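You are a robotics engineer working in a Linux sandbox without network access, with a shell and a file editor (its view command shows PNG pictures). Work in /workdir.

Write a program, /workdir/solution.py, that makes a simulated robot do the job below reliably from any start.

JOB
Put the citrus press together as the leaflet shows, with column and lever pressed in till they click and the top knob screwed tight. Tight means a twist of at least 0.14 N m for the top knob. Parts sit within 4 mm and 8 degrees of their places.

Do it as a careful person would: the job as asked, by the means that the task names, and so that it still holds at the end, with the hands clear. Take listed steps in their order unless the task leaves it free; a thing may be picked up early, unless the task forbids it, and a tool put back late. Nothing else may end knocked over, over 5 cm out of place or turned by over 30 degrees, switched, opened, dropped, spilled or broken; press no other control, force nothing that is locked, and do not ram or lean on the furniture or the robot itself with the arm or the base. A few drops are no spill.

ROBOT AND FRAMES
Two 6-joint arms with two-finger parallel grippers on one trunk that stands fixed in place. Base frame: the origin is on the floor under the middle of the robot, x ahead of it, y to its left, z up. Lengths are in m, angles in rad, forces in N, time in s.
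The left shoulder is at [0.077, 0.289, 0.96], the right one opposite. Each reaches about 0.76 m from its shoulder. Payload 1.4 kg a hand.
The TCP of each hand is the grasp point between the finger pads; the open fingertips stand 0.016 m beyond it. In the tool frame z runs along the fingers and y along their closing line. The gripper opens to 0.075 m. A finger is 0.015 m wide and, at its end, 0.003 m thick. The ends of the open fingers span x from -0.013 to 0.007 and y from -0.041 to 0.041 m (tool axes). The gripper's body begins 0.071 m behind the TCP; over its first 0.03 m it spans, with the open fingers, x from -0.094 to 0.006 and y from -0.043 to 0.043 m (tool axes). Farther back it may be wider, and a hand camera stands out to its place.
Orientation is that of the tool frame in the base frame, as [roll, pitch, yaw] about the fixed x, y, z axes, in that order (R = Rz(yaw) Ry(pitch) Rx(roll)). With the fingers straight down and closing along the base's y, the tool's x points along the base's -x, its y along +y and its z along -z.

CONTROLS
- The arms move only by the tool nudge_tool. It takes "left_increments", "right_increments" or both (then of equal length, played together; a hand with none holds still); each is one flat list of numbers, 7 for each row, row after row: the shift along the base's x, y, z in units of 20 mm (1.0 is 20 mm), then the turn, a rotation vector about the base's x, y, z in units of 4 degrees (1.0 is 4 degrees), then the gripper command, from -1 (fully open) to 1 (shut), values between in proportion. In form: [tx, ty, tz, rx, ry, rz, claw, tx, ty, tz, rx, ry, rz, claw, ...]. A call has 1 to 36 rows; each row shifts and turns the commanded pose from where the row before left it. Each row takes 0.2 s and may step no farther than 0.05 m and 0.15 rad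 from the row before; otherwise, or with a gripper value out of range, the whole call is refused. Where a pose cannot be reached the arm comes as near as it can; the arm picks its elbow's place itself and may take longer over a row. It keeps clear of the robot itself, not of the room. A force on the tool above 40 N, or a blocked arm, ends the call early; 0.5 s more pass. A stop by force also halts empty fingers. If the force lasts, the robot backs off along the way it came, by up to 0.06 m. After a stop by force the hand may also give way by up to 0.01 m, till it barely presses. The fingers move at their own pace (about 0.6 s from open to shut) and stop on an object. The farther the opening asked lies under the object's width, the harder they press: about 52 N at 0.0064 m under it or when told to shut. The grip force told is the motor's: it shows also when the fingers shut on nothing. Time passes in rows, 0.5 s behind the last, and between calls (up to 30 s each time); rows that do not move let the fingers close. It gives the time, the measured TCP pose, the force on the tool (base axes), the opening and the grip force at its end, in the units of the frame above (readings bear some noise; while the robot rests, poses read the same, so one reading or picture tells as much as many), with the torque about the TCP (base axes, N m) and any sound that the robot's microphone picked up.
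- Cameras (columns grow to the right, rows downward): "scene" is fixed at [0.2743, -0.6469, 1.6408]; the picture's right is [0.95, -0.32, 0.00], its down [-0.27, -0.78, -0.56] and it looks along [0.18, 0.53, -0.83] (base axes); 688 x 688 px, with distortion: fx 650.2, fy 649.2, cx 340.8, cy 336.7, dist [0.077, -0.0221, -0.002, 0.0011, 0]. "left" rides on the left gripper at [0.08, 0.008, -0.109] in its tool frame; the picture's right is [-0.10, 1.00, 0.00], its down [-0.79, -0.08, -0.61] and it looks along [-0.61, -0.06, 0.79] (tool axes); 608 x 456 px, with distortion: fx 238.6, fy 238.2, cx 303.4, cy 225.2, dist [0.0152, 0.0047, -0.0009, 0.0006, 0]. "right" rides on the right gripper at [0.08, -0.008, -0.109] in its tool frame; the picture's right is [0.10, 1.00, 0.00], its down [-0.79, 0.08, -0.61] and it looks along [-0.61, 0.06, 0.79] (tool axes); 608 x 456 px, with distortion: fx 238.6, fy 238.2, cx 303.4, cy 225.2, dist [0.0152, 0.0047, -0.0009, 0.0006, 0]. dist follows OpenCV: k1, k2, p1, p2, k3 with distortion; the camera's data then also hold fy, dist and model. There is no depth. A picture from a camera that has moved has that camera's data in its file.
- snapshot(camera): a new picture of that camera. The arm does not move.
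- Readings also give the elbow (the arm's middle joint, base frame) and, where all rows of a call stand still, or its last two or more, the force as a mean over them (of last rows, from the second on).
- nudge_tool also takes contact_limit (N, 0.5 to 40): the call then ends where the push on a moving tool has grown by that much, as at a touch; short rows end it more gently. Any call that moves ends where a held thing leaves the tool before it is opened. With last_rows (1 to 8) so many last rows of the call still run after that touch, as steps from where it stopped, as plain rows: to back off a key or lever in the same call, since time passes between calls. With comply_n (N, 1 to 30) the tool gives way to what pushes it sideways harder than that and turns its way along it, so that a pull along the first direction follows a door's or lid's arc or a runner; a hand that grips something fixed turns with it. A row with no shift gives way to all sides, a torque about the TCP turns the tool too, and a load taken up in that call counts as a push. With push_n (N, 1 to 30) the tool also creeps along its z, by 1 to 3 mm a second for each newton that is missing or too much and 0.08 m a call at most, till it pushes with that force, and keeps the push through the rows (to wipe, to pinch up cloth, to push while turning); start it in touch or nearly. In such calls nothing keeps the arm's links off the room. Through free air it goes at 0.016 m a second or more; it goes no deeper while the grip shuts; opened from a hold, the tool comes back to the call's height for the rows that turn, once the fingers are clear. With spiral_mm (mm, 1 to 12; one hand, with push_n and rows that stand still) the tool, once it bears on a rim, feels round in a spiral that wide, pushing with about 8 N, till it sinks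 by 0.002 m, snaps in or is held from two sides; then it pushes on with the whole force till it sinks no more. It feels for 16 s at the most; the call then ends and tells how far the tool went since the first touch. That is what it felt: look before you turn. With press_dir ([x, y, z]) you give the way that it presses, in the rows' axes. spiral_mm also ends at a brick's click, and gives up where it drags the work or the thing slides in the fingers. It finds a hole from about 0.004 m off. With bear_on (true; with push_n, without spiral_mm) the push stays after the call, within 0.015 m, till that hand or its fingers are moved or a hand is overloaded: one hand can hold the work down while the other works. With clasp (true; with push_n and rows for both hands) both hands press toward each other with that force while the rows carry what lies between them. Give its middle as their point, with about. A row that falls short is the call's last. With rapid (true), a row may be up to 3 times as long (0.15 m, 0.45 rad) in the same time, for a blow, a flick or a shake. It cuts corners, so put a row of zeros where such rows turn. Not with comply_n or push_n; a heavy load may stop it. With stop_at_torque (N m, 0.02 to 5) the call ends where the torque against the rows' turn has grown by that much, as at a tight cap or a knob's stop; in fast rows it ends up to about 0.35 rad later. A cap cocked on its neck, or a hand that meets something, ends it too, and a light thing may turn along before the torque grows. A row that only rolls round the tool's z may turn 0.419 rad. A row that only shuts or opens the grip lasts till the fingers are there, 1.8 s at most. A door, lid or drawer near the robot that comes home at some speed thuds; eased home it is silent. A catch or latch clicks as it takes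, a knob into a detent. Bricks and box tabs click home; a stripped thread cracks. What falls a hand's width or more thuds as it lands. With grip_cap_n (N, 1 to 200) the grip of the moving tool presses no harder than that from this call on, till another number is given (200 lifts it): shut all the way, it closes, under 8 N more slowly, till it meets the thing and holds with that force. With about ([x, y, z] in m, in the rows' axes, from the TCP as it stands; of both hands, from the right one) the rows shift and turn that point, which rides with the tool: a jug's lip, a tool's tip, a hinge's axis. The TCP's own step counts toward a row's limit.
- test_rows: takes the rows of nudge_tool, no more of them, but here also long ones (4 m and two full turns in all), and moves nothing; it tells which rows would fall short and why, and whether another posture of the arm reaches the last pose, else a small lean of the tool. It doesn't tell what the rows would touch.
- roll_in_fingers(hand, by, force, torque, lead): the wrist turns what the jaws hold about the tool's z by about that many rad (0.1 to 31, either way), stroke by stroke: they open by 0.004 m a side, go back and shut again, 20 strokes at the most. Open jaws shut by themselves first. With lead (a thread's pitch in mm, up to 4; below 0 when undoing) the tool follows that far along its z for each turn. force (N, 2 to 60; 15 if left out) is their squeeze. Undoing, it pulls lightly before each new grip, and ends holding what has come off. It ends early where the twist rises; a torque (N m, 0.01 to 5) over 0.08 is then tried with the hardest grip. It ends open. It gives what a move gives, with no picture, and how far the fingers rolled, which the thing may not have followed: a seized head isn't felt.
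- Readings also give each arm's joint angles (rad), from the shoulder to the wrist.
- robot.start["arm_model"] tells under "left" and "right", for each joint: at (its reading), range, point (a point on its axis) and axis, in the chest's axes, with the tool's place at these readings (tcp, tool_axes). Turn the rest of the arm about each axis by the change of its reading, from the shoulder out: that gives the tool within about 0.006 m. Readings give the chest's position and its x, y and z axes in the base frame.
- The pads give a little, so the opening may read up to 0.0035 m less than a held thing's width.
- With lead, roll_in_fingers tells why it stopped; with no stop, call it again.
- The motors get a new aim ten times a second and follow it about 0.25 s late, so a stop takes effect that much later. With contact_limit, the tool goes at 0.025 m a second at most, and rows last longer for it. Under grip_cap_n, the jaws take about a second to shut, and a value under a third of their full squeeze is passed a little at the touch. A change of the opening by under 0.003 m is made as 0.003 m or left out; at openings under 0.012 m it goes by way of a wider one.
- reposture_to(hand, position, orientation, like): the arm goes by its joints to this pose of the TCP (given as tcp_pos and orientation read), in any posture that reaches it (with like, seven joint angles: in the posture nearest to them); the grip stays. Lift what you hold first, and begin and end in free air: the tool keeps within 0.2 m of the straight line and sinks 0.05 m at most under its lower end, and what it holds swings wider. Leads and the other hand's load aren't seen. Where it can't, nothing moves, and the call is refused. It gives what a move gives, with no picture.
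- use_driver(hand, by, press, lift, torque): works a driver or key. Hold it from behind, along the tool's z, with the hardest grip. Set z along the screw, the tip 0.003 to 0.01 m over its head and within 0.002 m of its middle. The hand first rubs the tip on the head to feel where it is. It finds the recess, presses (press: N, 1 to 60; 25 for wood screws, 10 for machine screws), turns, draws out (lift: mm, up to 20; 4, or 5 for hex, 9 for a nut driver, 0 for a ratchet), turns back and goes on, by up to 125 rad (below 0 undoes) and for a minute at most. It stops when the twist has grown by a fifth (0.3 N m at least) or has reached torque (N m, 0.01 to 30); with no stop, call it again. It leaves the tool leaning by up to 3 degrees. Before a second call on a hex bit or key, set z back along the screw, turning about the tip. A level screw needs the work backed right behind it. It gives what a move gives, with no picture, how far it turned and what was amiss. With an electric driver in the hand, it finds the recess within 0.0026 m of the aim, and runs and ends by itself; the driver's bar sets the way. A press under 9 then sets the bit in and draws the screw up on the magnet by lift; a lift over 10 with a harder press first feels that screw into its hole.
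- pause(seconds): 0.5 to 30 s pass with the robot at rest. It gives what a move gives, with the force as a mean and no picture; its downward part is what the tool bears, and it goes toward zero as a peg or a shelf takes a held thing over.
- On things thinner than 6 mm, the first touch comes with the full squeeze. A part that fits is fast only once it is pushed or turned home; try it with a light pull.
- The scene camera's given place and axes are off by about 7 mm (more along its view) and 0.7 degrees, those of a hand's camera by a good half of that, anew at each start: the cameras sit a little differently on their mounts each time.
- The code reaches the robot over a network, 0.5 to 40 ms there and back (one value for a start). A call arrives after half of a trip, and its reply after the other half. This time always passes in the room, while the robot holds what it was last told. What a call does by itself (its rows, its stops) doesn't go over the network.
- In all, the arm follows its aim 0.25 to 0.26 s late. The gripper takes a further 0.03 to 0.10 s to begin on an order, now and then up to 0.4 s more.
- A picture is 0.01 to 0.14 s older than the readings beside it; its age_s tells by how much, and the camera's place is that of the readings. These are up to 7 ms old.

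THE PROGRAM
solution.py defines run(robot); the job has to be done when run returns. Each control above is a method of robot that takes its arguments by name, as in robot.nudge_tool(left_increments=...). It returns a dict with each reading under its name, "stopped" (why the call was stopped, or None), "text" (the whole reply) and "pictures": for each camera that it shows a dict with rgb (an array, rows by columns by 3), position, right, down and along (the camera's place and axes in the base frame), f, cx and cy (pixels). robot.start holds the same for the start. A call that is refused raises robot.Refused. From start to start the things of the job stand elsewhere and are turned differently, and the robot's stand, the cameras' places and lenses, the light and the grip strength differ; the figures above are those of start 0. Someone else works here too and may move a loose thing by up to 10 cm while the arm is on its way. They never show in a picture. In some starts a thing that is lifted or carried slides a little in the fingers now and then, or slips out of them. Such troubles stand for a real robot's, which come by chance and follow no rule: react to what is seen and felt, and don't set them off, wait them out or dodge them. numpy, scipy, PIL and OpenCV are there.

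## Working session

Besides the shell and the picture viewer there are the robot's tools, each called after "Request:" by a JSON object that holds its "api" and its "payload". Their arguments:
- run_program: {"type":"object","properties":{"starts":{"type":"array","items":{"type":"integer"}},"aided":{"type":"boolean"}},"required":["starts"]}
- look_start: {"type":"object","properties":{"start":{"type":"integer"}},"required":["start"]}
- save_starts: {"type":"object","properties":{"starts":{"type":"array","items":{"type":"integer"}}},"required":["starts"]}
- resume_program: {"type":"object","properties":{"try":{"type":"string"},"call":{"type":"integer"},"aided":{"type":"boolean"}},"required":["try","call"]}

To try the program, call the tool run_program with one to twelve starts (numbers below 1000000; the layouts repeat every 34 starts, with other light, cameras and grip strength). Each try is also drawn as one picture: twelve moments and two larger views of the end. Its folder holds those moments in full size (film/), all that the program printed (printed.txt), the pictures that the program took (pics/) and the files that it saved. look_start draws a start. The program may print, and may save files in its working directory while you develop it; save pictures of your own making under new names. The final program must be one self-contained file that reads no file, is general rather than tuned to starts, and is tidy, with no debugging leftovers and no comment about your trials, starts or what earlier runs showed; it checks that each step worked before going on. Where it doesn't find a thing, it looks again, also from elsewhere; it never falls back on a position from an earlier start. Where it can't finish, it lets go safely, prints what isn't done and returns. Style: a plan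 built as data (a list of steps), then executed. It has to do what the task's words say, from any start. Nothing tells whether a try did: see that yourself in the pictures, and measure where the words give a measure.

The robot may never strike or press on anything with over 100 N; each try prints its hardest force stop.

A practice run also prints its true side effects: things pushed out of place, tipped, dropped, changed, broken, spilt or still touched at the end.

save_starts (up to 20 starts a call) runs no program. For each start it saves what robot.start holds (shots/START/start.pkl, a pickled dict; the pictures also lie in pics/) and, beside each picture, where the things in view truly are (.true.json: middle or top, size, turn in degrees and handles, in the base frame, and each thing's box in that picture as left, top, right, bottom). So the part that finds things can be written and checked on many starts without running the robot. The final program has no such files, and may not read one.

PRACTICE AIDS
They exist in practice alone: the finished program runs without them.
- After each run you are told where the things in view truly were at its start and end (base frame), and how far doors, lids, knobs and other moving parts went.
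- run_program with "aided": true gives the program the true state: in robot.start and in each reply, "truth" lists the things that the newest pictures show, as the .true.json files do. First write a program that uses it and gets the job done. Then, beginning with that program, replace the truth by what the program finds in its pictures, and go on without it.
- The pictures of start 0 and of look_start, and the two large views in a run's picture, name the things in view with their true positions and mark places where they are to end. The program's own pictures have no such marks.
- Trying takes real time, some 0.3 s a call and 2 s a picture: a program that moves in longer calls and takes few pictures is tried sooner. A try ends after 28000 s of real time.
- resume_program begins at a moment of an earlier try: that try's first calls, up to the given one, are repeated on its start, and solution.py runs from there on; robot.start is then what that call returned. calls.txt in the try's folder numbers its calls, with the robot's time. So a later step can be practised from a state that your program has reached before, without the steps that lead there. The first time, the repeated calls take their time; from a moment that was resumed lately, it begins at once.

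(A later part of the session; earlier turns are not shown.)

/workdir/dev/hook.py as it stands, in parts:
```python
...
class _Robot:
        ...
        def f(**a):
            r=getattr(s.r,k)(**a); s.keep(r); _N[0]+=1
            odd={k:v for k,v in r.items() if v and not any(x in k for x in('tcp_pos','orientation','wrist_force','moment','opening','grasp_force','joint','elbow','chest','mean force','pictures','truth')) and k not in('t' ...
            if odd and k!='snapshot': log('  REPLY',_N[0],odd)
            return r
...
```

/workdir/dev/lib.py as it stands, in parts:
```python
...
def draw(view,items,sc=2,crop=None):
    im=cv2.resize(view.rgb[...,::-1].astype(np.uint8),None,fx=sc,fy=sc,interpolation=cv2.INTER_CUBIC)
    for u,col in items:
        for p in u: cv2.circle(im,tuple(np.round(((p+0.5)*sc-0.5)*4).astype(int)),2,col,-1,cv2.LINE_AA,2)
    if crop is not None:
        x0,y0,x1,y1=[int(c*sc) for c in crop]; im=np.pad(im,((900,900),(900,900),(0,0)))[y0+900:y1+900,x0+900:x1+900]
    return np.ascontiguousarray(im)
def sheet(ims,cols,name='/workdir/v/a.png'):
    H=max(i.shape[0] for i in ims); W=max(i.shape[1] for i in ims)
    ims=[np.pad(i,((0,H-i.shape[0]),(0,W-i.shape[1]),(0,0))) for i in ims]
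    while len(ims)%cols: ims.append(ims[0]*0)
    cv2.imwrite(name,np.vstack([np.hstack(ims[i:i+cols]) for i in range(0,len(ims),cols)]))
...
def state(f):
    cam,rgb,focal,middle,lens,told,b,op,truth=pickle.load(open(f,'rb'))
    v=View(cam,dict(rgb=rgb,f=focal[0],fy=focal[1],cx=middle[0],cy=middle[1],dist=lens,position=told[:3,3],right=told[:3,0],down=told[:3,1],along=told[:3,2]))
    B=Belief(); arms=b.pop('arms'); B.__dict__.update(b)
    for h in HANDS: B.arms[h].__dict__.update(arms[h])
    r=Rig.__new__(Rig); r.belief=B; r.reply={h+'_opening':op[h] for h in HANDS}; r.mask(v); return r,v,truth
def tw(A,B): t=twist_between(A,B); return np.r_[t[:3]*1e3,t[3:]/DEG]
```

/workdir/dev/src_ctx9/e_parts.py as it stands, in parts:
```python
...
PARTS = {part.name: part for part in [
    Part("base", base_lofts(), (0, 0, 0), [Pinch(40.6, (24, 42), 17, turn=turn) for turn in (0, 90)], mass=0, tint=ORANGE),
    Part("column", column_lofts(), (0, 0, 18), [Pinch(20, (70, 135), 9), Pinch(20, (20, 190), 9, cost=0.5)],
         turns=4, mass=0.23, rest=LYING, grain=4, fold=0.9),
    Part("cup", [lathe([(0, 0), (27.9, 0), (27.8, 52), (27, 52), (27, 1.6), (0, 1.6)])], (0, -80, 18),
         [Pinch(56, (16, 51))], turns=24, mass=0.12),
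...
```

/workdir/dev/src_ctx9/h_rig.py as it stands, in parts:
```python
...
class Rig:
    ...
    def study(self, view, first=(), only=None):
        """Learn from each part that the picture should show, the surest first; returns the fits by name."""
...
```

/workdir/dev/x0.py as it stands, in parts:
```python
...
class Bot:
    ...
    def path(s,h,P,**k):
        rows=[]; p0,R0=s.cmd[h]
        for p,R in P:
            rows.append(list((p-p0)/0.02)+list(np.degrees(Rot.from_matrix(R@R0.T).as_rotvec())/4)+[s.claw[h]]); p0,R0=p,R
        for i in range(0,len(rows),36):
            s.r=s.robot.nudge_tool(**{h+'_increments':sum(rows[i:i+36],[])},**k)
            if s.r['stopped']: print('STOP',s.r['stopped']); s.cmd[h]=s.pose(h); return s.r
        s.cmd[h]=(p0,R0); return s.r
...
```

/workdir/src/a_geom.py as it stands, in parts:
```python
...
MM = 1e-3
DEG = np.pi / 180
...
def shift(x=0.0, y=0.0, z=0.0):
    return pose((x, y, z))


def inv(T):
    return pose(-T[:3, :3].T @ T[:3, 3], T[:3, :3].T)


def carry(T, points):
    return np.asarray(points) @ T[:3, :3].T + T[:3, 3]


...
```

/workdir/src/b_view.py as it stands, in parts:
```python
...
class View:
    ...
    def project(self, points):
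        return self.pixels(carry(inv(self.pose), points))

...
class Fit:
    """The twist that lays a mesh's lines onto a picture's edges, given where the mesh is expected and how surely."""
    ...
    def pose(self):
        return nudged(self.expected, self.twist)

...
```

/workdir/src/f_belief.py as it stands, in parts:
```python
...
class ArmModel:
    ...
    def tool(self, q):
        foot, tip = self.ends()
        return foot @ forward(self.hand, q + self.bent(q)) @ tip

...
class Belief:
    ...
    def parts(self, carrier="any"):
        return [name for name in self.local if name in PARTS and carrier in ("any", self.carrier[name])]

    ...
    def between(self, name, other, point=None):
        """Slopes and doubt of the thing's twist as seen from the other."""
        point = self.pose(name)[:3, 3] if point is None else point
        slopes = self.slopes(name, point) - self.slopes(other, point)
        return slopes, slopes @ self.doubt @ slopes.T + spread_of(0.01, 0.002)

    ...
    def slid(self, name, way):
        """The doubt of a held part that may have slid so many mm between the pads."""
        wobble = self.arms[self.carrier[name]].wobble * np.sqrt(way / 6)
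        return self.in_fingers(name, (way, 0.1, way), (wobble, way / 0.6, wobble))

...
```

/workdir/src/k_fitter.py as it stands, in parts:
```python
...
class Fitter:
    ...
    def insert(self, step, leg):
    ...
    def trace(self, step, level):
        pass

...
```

View /workdir/v/a.png

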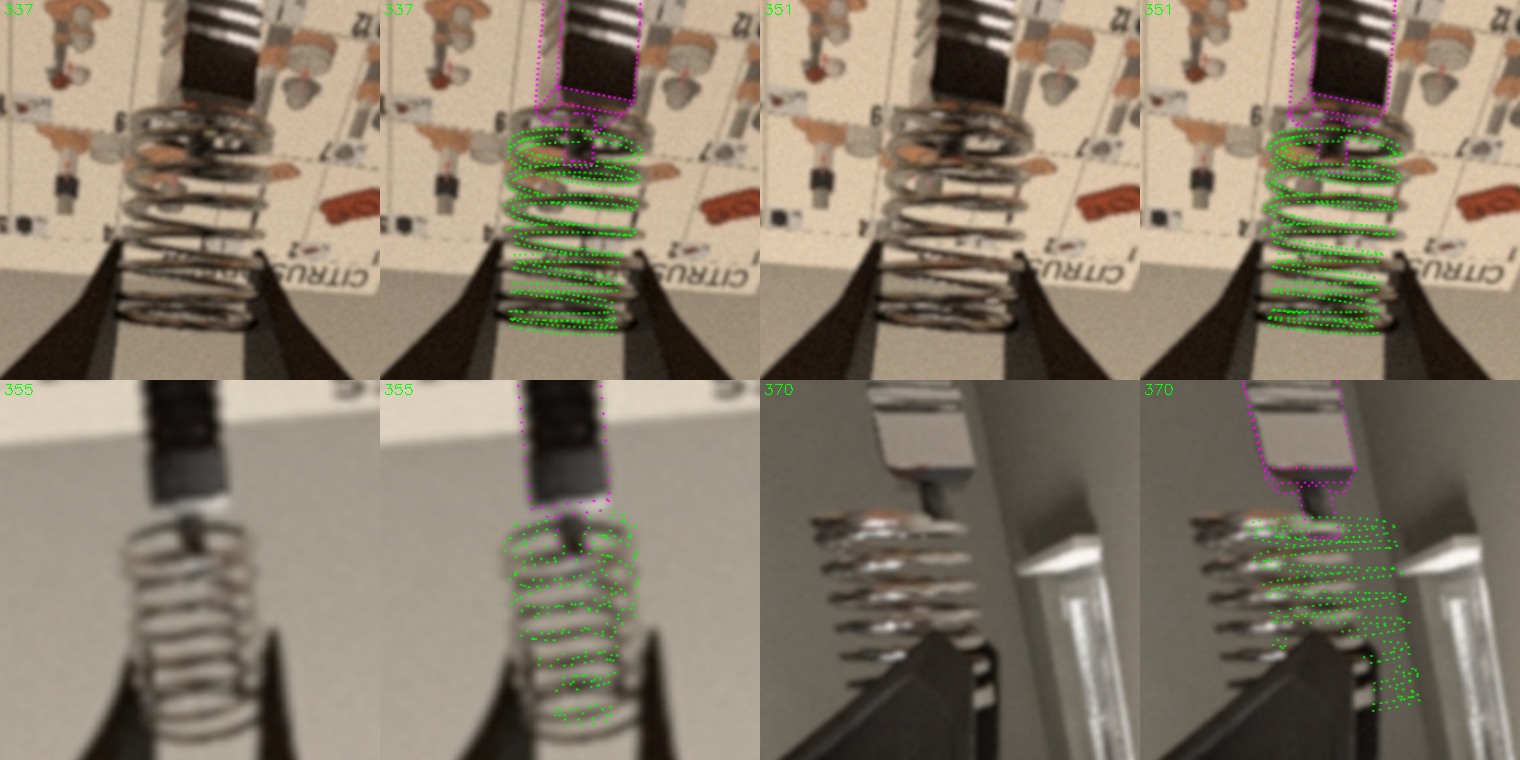

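```bash
cd /workdir/dev; sed -n '/^class Trace/,$p' ../src/b_view.py; cat > t35.py <<'E'
from lib import *
run,name=sys.argv[1:3]
for k in sys.argv[3:]:
    r,v,t=state(glob.glob(f'/workdir/runs/{run}/o/{int(k):04d}_*.pkl')[0]); B=r.belief; r.missed=dict.fromkeys(PARTS,0)
    r.study(v,only=[n for n in B.parts() if n!=name]); v.pose=B.pose(v.camera+' camera')
    covers=[(PARTS[o].mesh,B.pose(o)) for o in B.parts() if o!=name]; _,doubt=B.between(name,v.camera+' camera'); tool=B.pose(B.carrier[name]); res=[]; t0=time.time()
    for dx,dz in itertools.product((-10,-5,0,5,10),repeat=2):
        T=tool@shift(dx*MM,0,dz*MM)@B.local[name]; f=Fit(v,PARTS[name].mesh,T,doubt+B.slid(name,3),covers)
        tt=tw(B.local[name],inv(tool)@f.pose); res.append((round(f.support,2),(dx,dz),np.round(tt[[0,2,4]]).tolist()))
    print(k,v.camera,'%.1fs'%(time.time()-t0),[x for x in res if x[1]==(0,0)],sorted(res,reverse=True)[:5])
E
python t35.py 046_start49 spring 332 335 337 339 355 370 2>&1 | tail; grep -n "take spring" -B1 ../runs/046_start49/log.txt | cut -c1-150
```

```text
class Trace:
    def __init__(self, **columns):
        self.__dict__.update(columns)

    def __len__(self):
        return len(self.points)

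    def only(self, keep):
        return Trace(**{name: column[keep] for name, column in self.__dict__.items()})


def matched(offsets, clear, width):
    """For each point the likeliest offset and its weight, for a model that is right to within the width."""
    vote = clear * np.exp(-0.5 * (offsets / width) ** 2)
    best = vote.argmax(1)[:, None]
    return np.take_along_axis(offsets, best, 1)[:, 0], vote.max(1) / (vote.sum(1) + 0.12)


def lever_arm(offset):
    """Turns a twist about one point into the same twist about a point at this offset from it."""
    return np.block([[np.eye(3), -skew(offset)], [np.zeros((3, 3)), np.eye(3)]])


def spread_of(shifts, turns):
    return np.diag(np.r_[np.broadcast_to(shifts, 3) * MM, np.broadcast_to(turns, 3) * DEG] ** 2)


class Fit:
    """The twist that lays a mesh's lines onto a picture's edges, given where the mesh is expected and how surely."""

    def __init__(self, view, mesh, T, doubt, covers=()):
        self.view, self.mesh, self.expected, self.doubt, self.covers = view, mesh, T, doubt, covers
        self.twist, self.left, self.support, self.surprise, self.seen = np.zeros(6), doubt, 0.0, 0.0, 0
        self.prior = np.linalg.inv(doubt)
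        self.trace = view.trace(mesh, T, covers)
        if len(self.trace) < 12:
            return
        self.seen = len(self.trace)
        pixels, normals, motion = view.place(self.trace, T)
        across = np.einsum("ni,nij->nj", normals, motion)
        blur = np.sqrt(np.percentile(np.einsum("ni,ij,nj->n", across, doubt, across), 85))
        starts = self.guesses(pixels, normals, motion, blur) if blur > 1.3 else [self.twist]
        tries = [self.refined(twist, self.trace, (2.0, 1.2, 0.8)) for twist in starts]
        twist = max(tries, key=lambda one: one[2] - self.penalty(one[0]))[0]
        self.trace = view.trace(mesh, nudged(T, twist), covers, 2.5)
        self.seen = len(self.trace)
        if self.seen >= 12:
            self.twist, self.left, self.support = self.refined(twist, self.trace, (1.2, 0.9, 0.8, 0.8))
            self.surprise = np.sqrt(self.twist @ self.prior @ self.twist)

    @property
    def pose(self):
        return nudged(self.expected, self.twist)

    def penalty(self, twists):
        return 0.006 * np.einsum("...i,ij,...j->...", twists, self.prior, twists)

    def guesses(self, pixels, normals, motion, blur):
        """A few twists to start from, found by drawing ever closer round the best of many."""
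        chance = np.random.default_rng(0)
        some = slice(None, None, 1 + len(pixels) // 150)
        root = np.linalg.cholesky(self.doubt)
        kept, scale = np.zeros((1, 6)), 1.5
        while True:
            count = 4000 if blur * scale > 12 else 900
            twists = np.vstack([kept, kept[chance.integers(len(kept), size=count)] + scale * chance.normal(size=(count, 6)) @ root.T])
            moved = np.float32(pixels[some]) + np.einsum("nij,kj->kni", np.float32(motion[some]), np.float32(twists))
            spread = max(k for k in SPREADS if k <= max(blur * scale / 3.5, 1))
            order = np.argsort(self.penalty(twists) - self.view.strength(moved, normals[some], spread).mean(1))[:250]
            chosen = [order[0]]
            for k in order:
                apart = np.sqrt((((moved[chosen] - moved[k]) * normals[some]).sum(2) ** 2).mean(1))
                if apart.min() > 0.9 * spread and len(chosen) < 8:
                    chosen.append(k)
            kept, scale = twists[chosen], scale / 2.6
            if blur * scale < 1.2:
                return [np.zeros(6), *kept[:4]]

    def refined(self, twist, trace, widths):
        centre = carry(self.expected, trace.points.mean(0))
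        away = centre - self.view.pose[:3, 3]
        floor = spread_of(0.1 + 0.4 * np.linalg.norm(away), 0.15)
        floor[:3, :3] += np.outer(away, away) * 0.004 ** 2
        back = lever_arm(self.expected[:3, 3] - centre)
        for width in widths:
            pixels, normals, motion = self.view.place(trace, nudged(self.expected, twist))
            offsets, clear = self.view.crossings(pixels, normals, int(2 * width + 1.5), self.mesh.grain)
            miss, weight = matched(offsets, clear, width)
            rows = np.einsum("ni,nij->nj", normals, motion)
            weighted = rows.T * weight / (1.5 * max(width, 1) ** 2)
            soften = np.linalg.inv(np.eye(6) + weighted @ rows @ back @ floor @ back.T)
            left = np.linalg.inv(self.prior + soften @ weighted @ rows)
            twist = left @ soften @ weighted @ (miss + rows @ twist)
        return twist, (left + left.T) / 2, (clear * np.exp(-0.5 * (offsets / 0.9) ** 2)).max(1).mean()
332 right 4.0s [(np.float64(0.41), (0, 0), [-3.0, 1.0, -2.0])] [(np.float64(0.46), (0, -5), [1.0, -7.0, 0.0]), (np.float64(0.46), (0, -10), [2.0, -8.0, 0.0]), (np.float64(0.45), (5, -10), [2.0, -8.0, 0.0]), (np.float64(0.43), (5, 0), [6.0, -2.0, 0.0]), (np.float64(0.42), (0, 10), [-1.0, 11.0, -1.0])]
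335 right 4.1s [(np.float64(0.41), (0, 0), [3.0, 3.0, 4.0])] [(np.float64(0.41), (5, 10), [8.0, 9.0, 3.0]), (np.float64(0.41), (0, 5), [1.0, 6.0, 3.0]), (np.float64(0.41), (0, 0), [3.0, 3.0, 4.0]), (np.float64(0.4), (10, 10), [9.0, 7.0, 3.0]), (np.float64(0.4), (10, 5), [9.0, 7.0, 3.0])]
337 right 3.9s [(np.float64(0.36), (0, 0), [-0.0, 0.0, 0.0])] [(np.float64(0.4), (-5, 5), [-6.0, 7.0, -1.0]), (np.float64(0.4), (-10, 10), [-12.0, 14.0, -1.0]), (np.float64(0.4), (-10, 5), [-7.0, 8.0, -1.0]), (np.float64(0.39), (0, -10), [5.0, -5.0, -1.0]), (np.float64(0.39), (-5, 10), [-4.0, 8.0, 2.0])]
339 left 1.8s [(np.float64(0.32), (0, 0), [10.0, -6.0, 2.0])] [(np.float64(0.38), (0, -5), [6.0, -10.0, 3.0]), (np.float64(0.38), (0, -10), [1.0, -14.0, 2.0]), (np.float64(0.37), (5, -5), [7.0, -11.0, 3.0]), (np.float64(0.37), (5, -10), [7.0, -11.0, 3.0]), (np.float64(0.37), (-5, -5), [6.0, -9.0, 3.0])]
355 left 1.9s [(np.float64(0.45), (0, 0), [0.0, -1.0, 2.0])] [(np.float64(0.48), (-10, -5), [-6.0, -3.0, 1.0]), (np.float64(0.47), (-5, 0), [-5.0, -3.0, 1.0]), (np.float64(0.47), (-5, -10), [-3.0, -5.0, -0.0]), (np.float64(0.47), (-10, 0), [-8.0, -1.0, 0.0]), (np.float64(0.46), (0, 5), [-1.0, -1.0, 2.0])]
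370 left 2.5s [(np.float64(0.39), (0, 0), [10.0, -9.0, 4.0])] [(np.float64(0.42), (5, -10), [5.0, -11.0, -1.0]), (np.float64(0.41), (10, -10), [5.0, -10.0, -2.0]), (np.float64(0.41), (0, -10), [5.0, -14.0, 4.0]), (np.float64(0.4), (-5, -5), [4.0, -13.0, 4.0]), (np.float64(0.39), (10, -5), [11.0, -7.0, -1.0])]
204- 581.4  look 332 right lea:0.66/0.6 bas:0.54/0.9 rin:0.58/1.2 cup:0.57/1.2 fun:0.47/0.4 spr:0.40/1.6 col:0.42/0.1 spa:0.80/0.0 kno:0.56/0.8 buf:0.
205: 581.4 take spring opening 34.3 inhand [-0.2 -0.1 -2.5 -1.8  0.3  0.3] F [ 1.3  2.7 -1.4] dz 3.7 cpu 2.2 calls 11
```

```bash
cd /workdir; awk '$1>=52 && $1<=57' runs/046_start49/moves.txt | tr -s ' ' | cut -c1-170; python - <<'E'
import sys; sys.path.insert(0,'/workdir/dev')
from lib import *
ims=[]
for f in ['0054_right','0073_right']:
    r,v,t=state(f'/workdir/runs/046_start49/o/{f}.pkl'); B=r.belief
    print(B.arms['right'].q, B.arms['right'].errors[:12]/DEG, np.sqrt(np.diag(B.between('base','right camera')[1]))*[1e3,1e3,1e3,57,57,57])
    ims.append(draw(v,[(v.project(carry(B.pose(n),v.trace(PARTS[n].mesh,B.pose(n),[]).points)),(0,255,0)) for n in ('base','ring arm','leaflet','column')],1.3))
    for k in (1,3):
        _,d=B.between('base','right camera'); ft=Fit(v,PARTS['base'].mesh,B.pose('base'),d*k*k); print(k,ft.support,ft.twist*[1e3,1e3,1e3,57,57,57])
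sheet(ims,2)
E
```

```text
53 53 r 22 [ 0.004 1.305 0.573 0.667 1.108 -0.856] dq [ 3.7 -0.9 26.9 -6. 4. -4. ] F [ 6.3 -0.8 0. -0. 0.1 -0. ] op 75.0 
55 55 l 1 [-0.747 1.023 0.785 0.576 0.579 -0.527] dq [ 2.5 -12.9 -12.9 -30.6 7.7 0.7] F [-10.1 9.2 -4.1 -0. -0.1 -0. ] op 19.6 
56 56 l 1 [-0.752 1.024 0.786 0.565 0.584 -0.519] dq [ 4. -19.3 -7.6 -33.9 11.3 2.7] F [ 3.5 -3.3 0.5 -0. 0.2 0. ] op 19.6 
57 57 l 1 [-0.747 1.02 0.789 0.566 0.582 -0.526] dq [ 2.9 -22.8 -8.3 -35.3 9.4 3.1] F [-3.2 1.1 -3.7 0. 0. 0. ] op 19.6 
[ 0.    1.31  0.57  0.67  1.11 -0.86] [-0.15 -1.17  0.62 -6.54  0.93  1.04  0.    0.07  0.03  0.31  0.39  0.  ] [1.27 1.39 1.41 0.26 0.27 0.2 ]
1 0.13251325705422373 [ 0.3  -0.61 -1.18 -0.18 -0.19  0.02]
3 0.21134229559659906 [-2.78  4.53  7.47 -0.87  1.16 -0.25]
[ 0.01  1.3   0.59  0.67  1.11 -0.86] [-0.15 -1.17  0.62 -6.54  0.93  1.04  0.    0.07  0.03  0.31  0.39  0.  ] [1.25 1.38 1.4  0.26 0.27 0.2 ]
1 0.311073478632627 [ 0.99  1.16  0.96  0.27 -0.1  -0.12]
3 0.6811803149223565 [14.14  5.75  1.69  0.15  0.05 -0.35]
```

View /workdir/v/a.png

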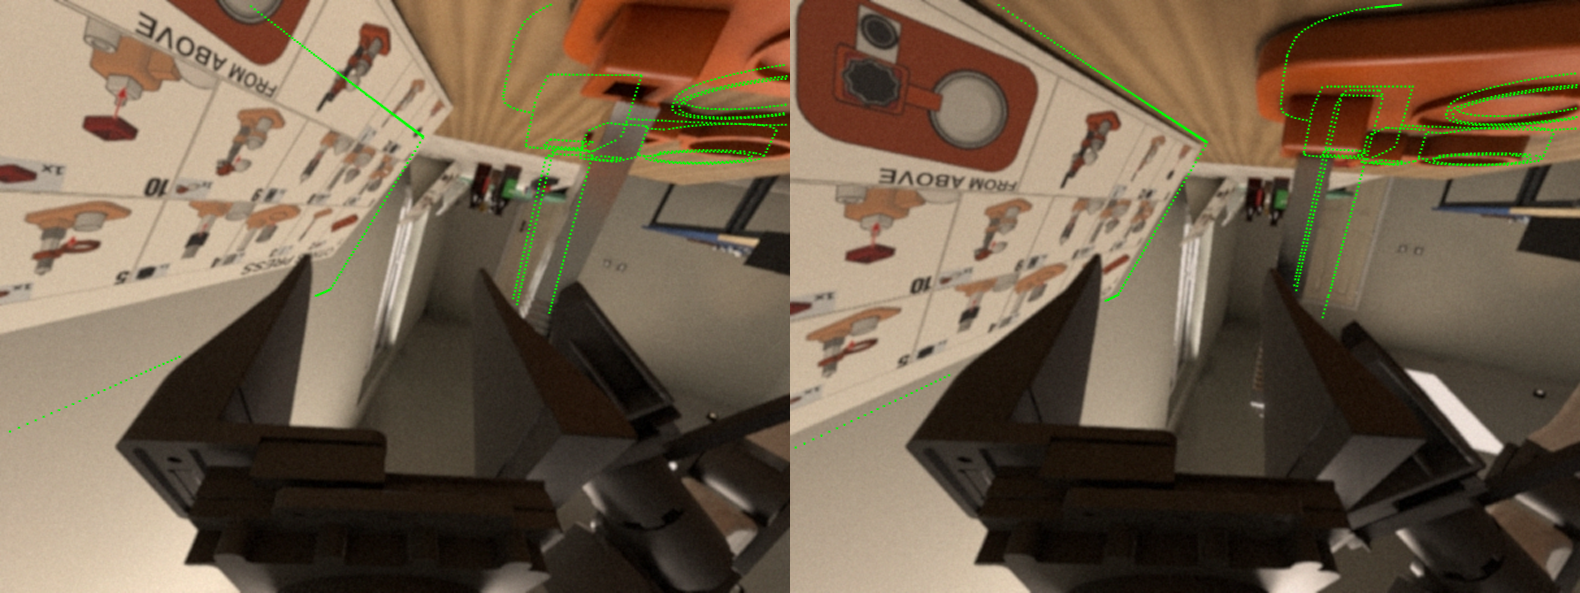

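```bash
cd /workdir && wc -l src/*.py
```

```text
   218 src/a_geom.py
   295 src/b_view.py
    23 src/c_hand.py
   142 src/d_arm.py
   178 src/e_parts.py
   172 src/f_belief.py
   125 src/g_room.py
   279 src/g_ways.py
   263 src/h_rig.py
   275 src/i_finder.py
   182 src/j_hands.py
   404 src/k_fitter.py
  2556 total
```

```bash
cd /workdir && cat src/k_fitter.py
```

```text
# ---------------------------------------------------------------- mounting

@dataclass
class Handle:
    """Where a standing part is pinched to press it in: a height on it, the point of the tool that goes there, the opening."""
    height: float
    point: tuple
    opening: float


@dataclass
class Step:
    """A part goes onto its host. It meets the host `entry` above its seat, is brought in `rise` above it and comes to rest at
    `rest` before it is pressed in by its handle or screwed down."""
    part: str
    host: str
    entry: float
    rise: float
    rest: float = 0.0
    grip: float = 200
    handle: Handle = None
    screwed: bool = False


class Fitter:
    def __init__(self, rig):
        self.rig, self.belief, self.hands, self.finder = rig, rig.belief, Hands(rig), Finder(rig)
        self.area, self.clicks_before, self.tried = None, 0, []

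    def stand_back(self):
        """Put back what is still held, and get both hands clear."""
        rig, hands = self.rig, self.hands
        with suppress(Snag):
            if hands.holds():
                hands.set_down(hands.origin)
        for hand in HANDS:
            with suppress(Snag):
                if not (hands.holds() and hands.held.hand == hand):
                    hands.free(hand)
                    rig.park(hand)

    def carry_out(self, action, step):
        """Do one entry of the plan, and after a snag take stock and try anew."""
        self.tried, snagged = [], False
        for _ in range(ATTEMPTS):
            try:
                if snagged:
                    self.take_stock(step)
                return action(self, step)
            except Snag as snag:
                print(f"{step.part}: {snag}")
                log('SNAG',snag)
                snagged = True
        raise Snag(f"the {step.part} gives too much trouble")

    def survey(self, _):
        """Find all things, and learn how the arms' readings are off."""
        self.finder.search()
        for hand in HANDS:
            self.finder.calibrate(hand)
        self.area = cv2.convexHull(np.vstack([carry(self.belief.pose(step.part), PARTS[step.part].hull)[:, :2]
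                                              for step in (BASE, *STEPS)]).astype(np.float32))[:, 0]

    def draw_near(self, step):
        """Slide the base a little toward the nearer arm if its socket is at the edge of reach."""
        self.get_bearings(step)
        part, lies = PARTS[step.part], self.belief.pose(step.part)
        hand = nearer_first(lies[:3, 3])[0]
        way, room = (SHOULDER[hand] - lies[:3, 3]) * (1, 1, 0), Room(self.belief, hand, [step.part])
        goal = shift(*DRAWN * unit(way)) @ lies
        if np.linalg.norm(way) > FAR and room.to_things(carry(goal, part.hull)) > 0.008:
            grasps, price, widths = part.grasps
            ends = [Access(room, grasps, widths, T[None], PICK_RISE, PICK_GAP, 0) for T in (lies, goal)]
            for row, cost in zip(*cheapest_grasps(price, ends)):
                self.hands.drag(step.part, Leg(hand, grasps[row], widths[row], UPRIGHT, goal, cost, True))

    def bring_near(self, step):
        """Move a part to a free spot if those that go on before it would cut it off."""
        coming = [(PARTS[before.part], self.seat(before)) for before in STEPS[:STEPS.index(step)]]

        def ways():
            return Ways(self.belief, step.part, self.seat(step), step.rise, self.area, self.hands.held, self.tried, coming)

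        self.finder.search()
        leg = not self.hands.held and ways().gets_cut_off() and ways().best(direct=False)
        if leg:
            self.tried.append(leg)
            self.hands.take(step.part, leg, step.grip)
        if self.hands.held:
            leg = ways().best(direct=False)
            self.hands.set_down(leg.goal if leg else self.hands.origin)

    def fit(self, step):
        """Mount a part and make it fast."""
        self.get_bearings(step)
        if self.hands.held or not self.seated(step):
            self.mount(step)
        if step.handle and not self.clicked():
            self.press_home(step)
        if step.screwed:
            self.screw(step)
        self.belief.hand_over(step.part, step.host)

    def get_bearings(self, step):
        """Find anew whatever is no longer seen where it was."""
        rig, belief, finder = self.rig, self.belief, self.finder
        rig.look("scene")
        if rig.missed["base"] > 1:
            finder.find_base(finder.tour([], ()))
        if not self.hands.held:
            finder.search()
            for name in belief.parts(None):
                if rig.missed[name] > 1 and name != "base" and not (name == step.part and self.seated(step)):
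                    spot = carry(belief.pose(name), PARTS[name].mesh.centre)
                    log('doubted',name)
                    belief.forget(name)
                    finder.search(finder.close_ups(spot))

    def take_stock(self, step):
        """After a snag: get the hands free and find out where the part has got to."""
        rig, hands, belief, name = self.rig, self.hands, self.belief, step.part
        for hand in HANDS:
            rig.anchor(hand)
        if hands.holds():
            return rig.park(other_hand(hands.held.hand))
        last = belief.pose(name) if name in belief.local else None
        if hands.held:
            hands.give_up()
        for hand in HANDS:
            hands.free(hand)
        if step is BASE:
            return
        seat, lost = self.seat(step), last is None
        last = raised(seat, step.entry) if lost else last
        belief.forget(name)
        on_host = np.linalg.norm(last[:2, 3] - seat[:2, 3]) < 0.05
        views = self.finder.close_ups(carry(seat, PARTS[name].mesh.centre) if on_host else
                                      np.r_[carry(last, PARTS[name].mesh.centre)[:2], TABLE_TOP + 0.02])
        heights = np.arange(step.rest, min(last[2, 3] - seat[2, 3], step.entry) + 0.012, 0.012)
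        poses = [last] + [raised(seat, height) for height in heights]
        if not (on_host and self.finder.find_among(name, poses, views, 0.6 if lost else 0.72)):
            self.finder.search(views)

    def seat(self, step):
        """The pose that the part is to have, reckoned from its host."""
        host, base = PARTS[step.host], self.belief.pose("base")
        if self.belief.carrier.get(step.host) is None:
            return base @ PARTS[step.part].seat
        frame = min(self.belief.pose(step.host) @ host.alike @ inv(host.seat), key=lambda T: gap(T, base)[1])
        if host.turns > 4:
            frame = pose(self.belief.pose(step.host)[:3, 3], base[:3, :3]) @ inv(host.seat)
        return frame @ PARTS[step.part].seat

    def off_seat(self, step):
        seat, lies = self.seat(step), self.belief.pose(step.part)
        return min((twist_between(seat, T) for T in lies @ PARTS[step.part].alike), key=lambda twist: twist[3:] @ twist[3:])

    def seated(self, step):
        off = self.off_seat(step)
        return np.linalg.norm(off[:2]) < 0.0035 and -0.004 < off[2] < step.rest + 0.0035 and np.linalg.norm(off[3:]) < 7 * DEG

    def next_leg(self, step, daring):
        held = self.hands.held
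        ways = Ways(self.belief, step.part, self.seat(step), step.rise, self.area, held, self.tried, daring=daring)
        unfit = held and (held.skew or sum(leg is held for leg in self.tried) > 2)
        return (unfit and ways.best(direct=False)) or ways.best()

    def mount(self, step):
        """Take the part and bring it to its seat, by way of the table if no one grasp will do."""
        rig, hands = self.rig, self.hands
        for _ in range(8):
            off = self.off_seat(step)
            if hands.held and np.linalg.norm(off[:2]) < 0.015 and off[2] < step.rise - 0.005:
                rig.slide(hands.held.hand, raised(rig.tool(hands.held.hand), step.rise - off[2]), 0.007)
            leg = self.next_leg(step, 0) or self.next_leg(step, 1)
            if not (leg or hands.held):
                raise Snag(f"no way to bring the {step.part} to its seat")
            self.tried.append(hands.held or leg)
            if not hands.held:
                hands.take(step.part, leg, step.grip)
            elif leg and leg.final:
                return self.insert(step, leg)
            else:
                hands.set_down(leg.goal if leg else hands.origin)
        raise Snag(f"no grasp brings the {step.part} to its seat")

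    def insert(self, step, leg):
        rig, hands, belief, hand, name = self.rig, self.hands, self.belief, leg.hand, step.part
        turn, helper = inv(self.seat(step)) @ leg.goal, other_hand(hand)

        def at(height):
            return hands.tool_for(raised(self.seat(step) @ turn, height))

        def height():
            return self.off_seat(step)[2]

        def sunk_to(level, pushes, guided=False):
            for force, stir in pushes:
                if rig.opening(hand) > 1.03 * pinched + 0.0005:
                    raise Snag(f"the {name} is being prised out of the fingers")
                if height() < level:
                    break
                if guided:
                    belief.unsettle(hand, spread_of(1, 0.4))
                    belief.pin(name, step.host, at(height()) @ belief.local[name], spread_of((0.6, 0.6, 50), 2))
                rig.trim(hand, -self.off_seat(step)[:3] * (1, 1, 0))
                rig.press(hand, at(height() - 0.001), force, stir, 2 + int(stir / 0.00025))
                self.trace(step, level)
            return height() < level

        hands.reach(hand, at(step.rise))
        hands.look_at_held()
        rig.slide(hand, at(step.entry + 0.008))
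        self.clicks_before, watched, pinched = rig.clicks, False, rig.opening(hand)
        for attempt in range(4):
            hands.look_at_held([step.host])
            belief.unsettle(hand, spread_of(1.2, 0.5))
            if watched:
                rig.look(helper, [name, step.host])
            watched = hands.watch(helper, carry(self.seat(step), (0, 0, step.entry + 0.005)), hand, watched) or watched
            rig.look(helper if watched else "scene", [name, step.host])
            if rig.missed["base"] > 1:
                raise Snag("the base is not where it was")
            rig.settle(hand, at(step.entry + 0.003), point=belief.local[name][:3, 3])
            rig.slide(hand, at(step.entry - 0.001), 0.002)
            self.trace(step, step.entry - 0.001)
            if sunk_to(max(step.entry - 0.006, step.rest + 0.002), FEELING):
                break
            rig.slide(hand, at(step.entry + 0.008))
        else:
            raise Snag(f"the {name} does not go in")
        for level in np.arange(step.rest, height() - 0.002, 0.025)[::-1]:
            rig.slide(hand, at(level), 0.007)
            self.trace(step, level)
            if not sunk_to(level + 0.008, UNJAMMING, step.host == "column"):
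                raise Snag(f"the {name} jams")
        rig.press(hand, at(step.rest), 4)
        self.trace(step, 0)
        if step.screwed:
            self.start_thread(hand, at(step.rest))
        elif step.handle:
            self.bear_down(hand, 21, 0.003)
        hands.let_go()
        hands.withdraw(hand)
        belief.loosen(name, spread_of((2, 2, 3), 1.3))
        if watched:
            rig.look(helper, [name])
        rig.look(hand, [name])
        self.trace(step, 0)
        if not self.seated(step) or rig.missed[name] > 1:
            raise Snag(f"the {name} is not on its seat")

    def trace(self, step, level):
        pass

    def clicked(self):
        return self.rig.clicks > self.clicks_before

    def bear_down(self, hand, most, give):
        """Push down harder and harder till a click is heard, the part slides in the fingers or the arm is strained too far."""
        rig, goal = self.rig, self.rig.tool(hand)
        for force in np.arange(9, min(most, 0.36 / rig.strain(hand, rig.joints(hand))), 3.7):
            if self.clicked() or rig.tool(hand)[2, 3] < goal[2, 3] - give - 0.002:
                break
            rig.jab(hand, goal, force)
            log('jab',force,tw(goal,rig.tool(hand)),self.clicked())

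    def press_home(self, step):
        """Pinch a part that stands loose in its socket from above, and press it in."""
        rig, hands, belief, name, handle = self.rig, self.hands, self.belief, step.part, step.handle
        spot, options = carry(belief.pose(name), (0, 0, handle.height)), []
        for hand in HANDS:
            room = rig.room(hand, alone=True)
            for tilt, turn in itertools.product(np.arange(10, 91, 5) * DEG, np.arange(-90, 91, 15) * DEG):
                axes = aimed(np.arctan2(*(spot - SHOULDER[hand])[1::-1]) + turn, tilt)
                tool = pose(spot - axes @ handle.point, axes)
                q = room.arm.joints(np.array([tool, raised(tool, 0.03)]))
                if leeway(q).min() > 0.2 and room.clearance(q, handle.opening, True).min() > 0.001:
                    options.append((rig.strain(hand, q[0]) * rig.chance.uniform(1, 1.2) + 0.001 * abs(turn), hand, tool))
        if not options:
            raise Snag(f"no way to press the {name} in")
        _, hand, tool = min(options, key=lambda option: option[0])
        grasp = inv(belief.pose(name)) @ tool
        hands.get_ready(hand, handle.opening)
        hands.enter(hand, belief.pose(name) @ grasp, [name])
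        rig.settle(hand, belief.pose(name) @ grasp, 0.001, tries=4)
        rig.jaws(hand, 0.0)
        self.bear_down(hand, 48, 0.007)
        rig.jaws(hand, handle.opening)
        hands.withdraw(hand)
        rig.look(hand, [name])
        if not self.clicked():
            raise Snag(f"the {name} does not click")

    def start_thread(self, hand, tool):
        """Turn the held knob onto its thread as far as the arm can."""
        rig, name = self.rig, self.hands.name
        axis, room = pose(self.belief.pose(name)[:3, 3]), rig.room(hand, [name])
        q = room.arm.joints(np.array([axis @ rot_z(-k * 6 * DEG) @ inv(axis) @ tool for k in range(1, 9)]))
        able = leeway(q) > 0.15
        able[able] = room.clearance(q[able], rig.opening(hand) + PICK_GAP) > 0.008
        if able[0]:
            rig.follow(hand, q[np.cumprod(able) > 0])

    def screw(self, step):
        """Run the knob down with a light grip that slips when it is home, then twist it tight with a firm one."""
        rig, hands, belief, name = self.rig, self.hands, self.belief, step.part
        sweep = widest_sweep(belief, name, self.seat(step))
        if sweep is None:
            raise Snag(f"no way to turn the {name}")
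        hand, span, wide = sweep.hand, sweep.first - sweep.last, jaw_gap(sweep.width, PICK_GAP)
        middle = sweep.first - span / 2

        def at(angle):
            return sweep.tool(belief.pose(name)[:3, 3], angle)

        def swing(end):
            start = middle + wrap(heading(rig.tool(hand) @ inv(sweep.grasp)) - middle)
            angles = np.linspace(start, end, 40)
            q = belief.arms[hand].joints(np.array([at(angle) for angle in angles]))
            way = np.r_[0, np.cumsum(np.nan_to_num(abs(np.diff(q, axis=0)).max(1)))]
            angles = np.interp(way[-1] * eased(1 + int(way[-1] / 0.12)), way, angles)
            return rig.follow(hand, belief.arms[hand].joints(np.array([at(angle) for angle in angles])))

        def regrip(end):
            rig.jaws(hand, wide, 200)
            ended = swing(end)
            if ended:
                raise Snag(ended)

        def height():
            belief.loosen(name, spread_of((0.1, 0.1, 1.5), 0.1))
            rig.look(hand, [name])
            return self.off_seat(step)[2]

        def twisted_tight():
            start = middle + min(span / 2, 25 * DEG)
            swing(start)
            swing(start - 3 * DEG)
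            idle = max(rig.twisting(hand), 0.05)
            rig.jaws(hand, 0.0, 40)
            for angle in start - np.arange(4 * DEG, min(span, 42 * DEG), 1.2 * DEG):
                if swing(angle) or rig.twisting(hand) > idle + TIGHT:
                    break
            tight = rig.twisting(hand) > idle + TIGHT
            log('tight',tight,idle,rig.twisting(hand),(start-angle)/DEG)
            regrip(middle)
            return tight

        hands.get_ready(hand, wide)
        hands.enter(hand, at(middle), [name])
        for _ in range(14):
            rig.settle(hand, at(middle), 0.0015, 0.002, tries=2)
            to_go = height() / PITCH * 2 * np.pi
            log('to go',to_go)
            if to_go < 4 and twisted_tight():
                return hands.withdraw(hand)
            swing(sweep.first)
            strokes = int(np.clip(to_go / span + 1, 1, 9 / span + 1))
            for stroke in range(strokes):
                rig.jaws(hand, 0.0, 12)
                if swing(sweep.last) or stroke == strokes - 1:
                    break
                regrip(sweep.first)
            rig.jaws(hand, wide, 200)
            rig.look(hand, [name])
            regrip(middle)
        raise Snag(f"the {name} does not get tight")


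PITCH, TIGHT, ATTEMPTS = 1.25 * MM, 0.28, 8
FAR, DRAWN = 0.635, 0.04
FEELING = [(2, 0), (3, 0), (3, 0.001), (3, 0.0015), (4, 0.002), (4, 0.0035), (6, 0.002)]
UNJAMMING = [(5, 0), (7, 0.002), (10, 0.003)]

BASE = Step("base", "table", 0.0, 0.0)
STEPS = [
    Step("column", "base", 0.027, 0.045, rest=0.001, handle=Handle(0.211, (0.003, 0, 0.012), 0.022)),
    Step("cup", "base", 0.003, 0.03, grip=20),
    Step("spacer", "column", 0.177, 0.2),
    Step("ring arm", "column", 0.137, 0.16),
    Step("funnel", "ring arm", 0.022, 0.045, grip=30),
    Step("strainer", "funnel", 0.012, 0.04, grip=25),
    Step("spring", "column", 0.11, 0.133, grip=20),
    Step("head", "column", 0.062, 0.085),
    Step("buffer", "column", 0.017, 0.04, grip=20),
    Step("knob", "column", 0.012, 0.025, rest=0.008, screwed=True),
    Step("lever", "head", 0.0206, 0.035, rest=0.001, handle=Handle(0.108, (-0.003, 0, 0.004), 0.04)),
]
PLAN = [(Fitter.survey, BASE), (Fitter.draw_near, BASE), *((Fitter.bring_near, step) for step in STEPS[1:]),
        *((Fitter.fit, step) for step in STEPS)]


def run(robot):
    fitter, left = Fitter(Rig(robot)), list(PLAN)
    try:
        while left:
            fitter.carry_out(*left[0])
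            left.pop(0)
    except Snag as snag:
        print(f"Stopped: {snag}. Not done: {', '.join(step.part for action, step in left if action is Fitter.fit)}.")
    fitter.stand_back()
```

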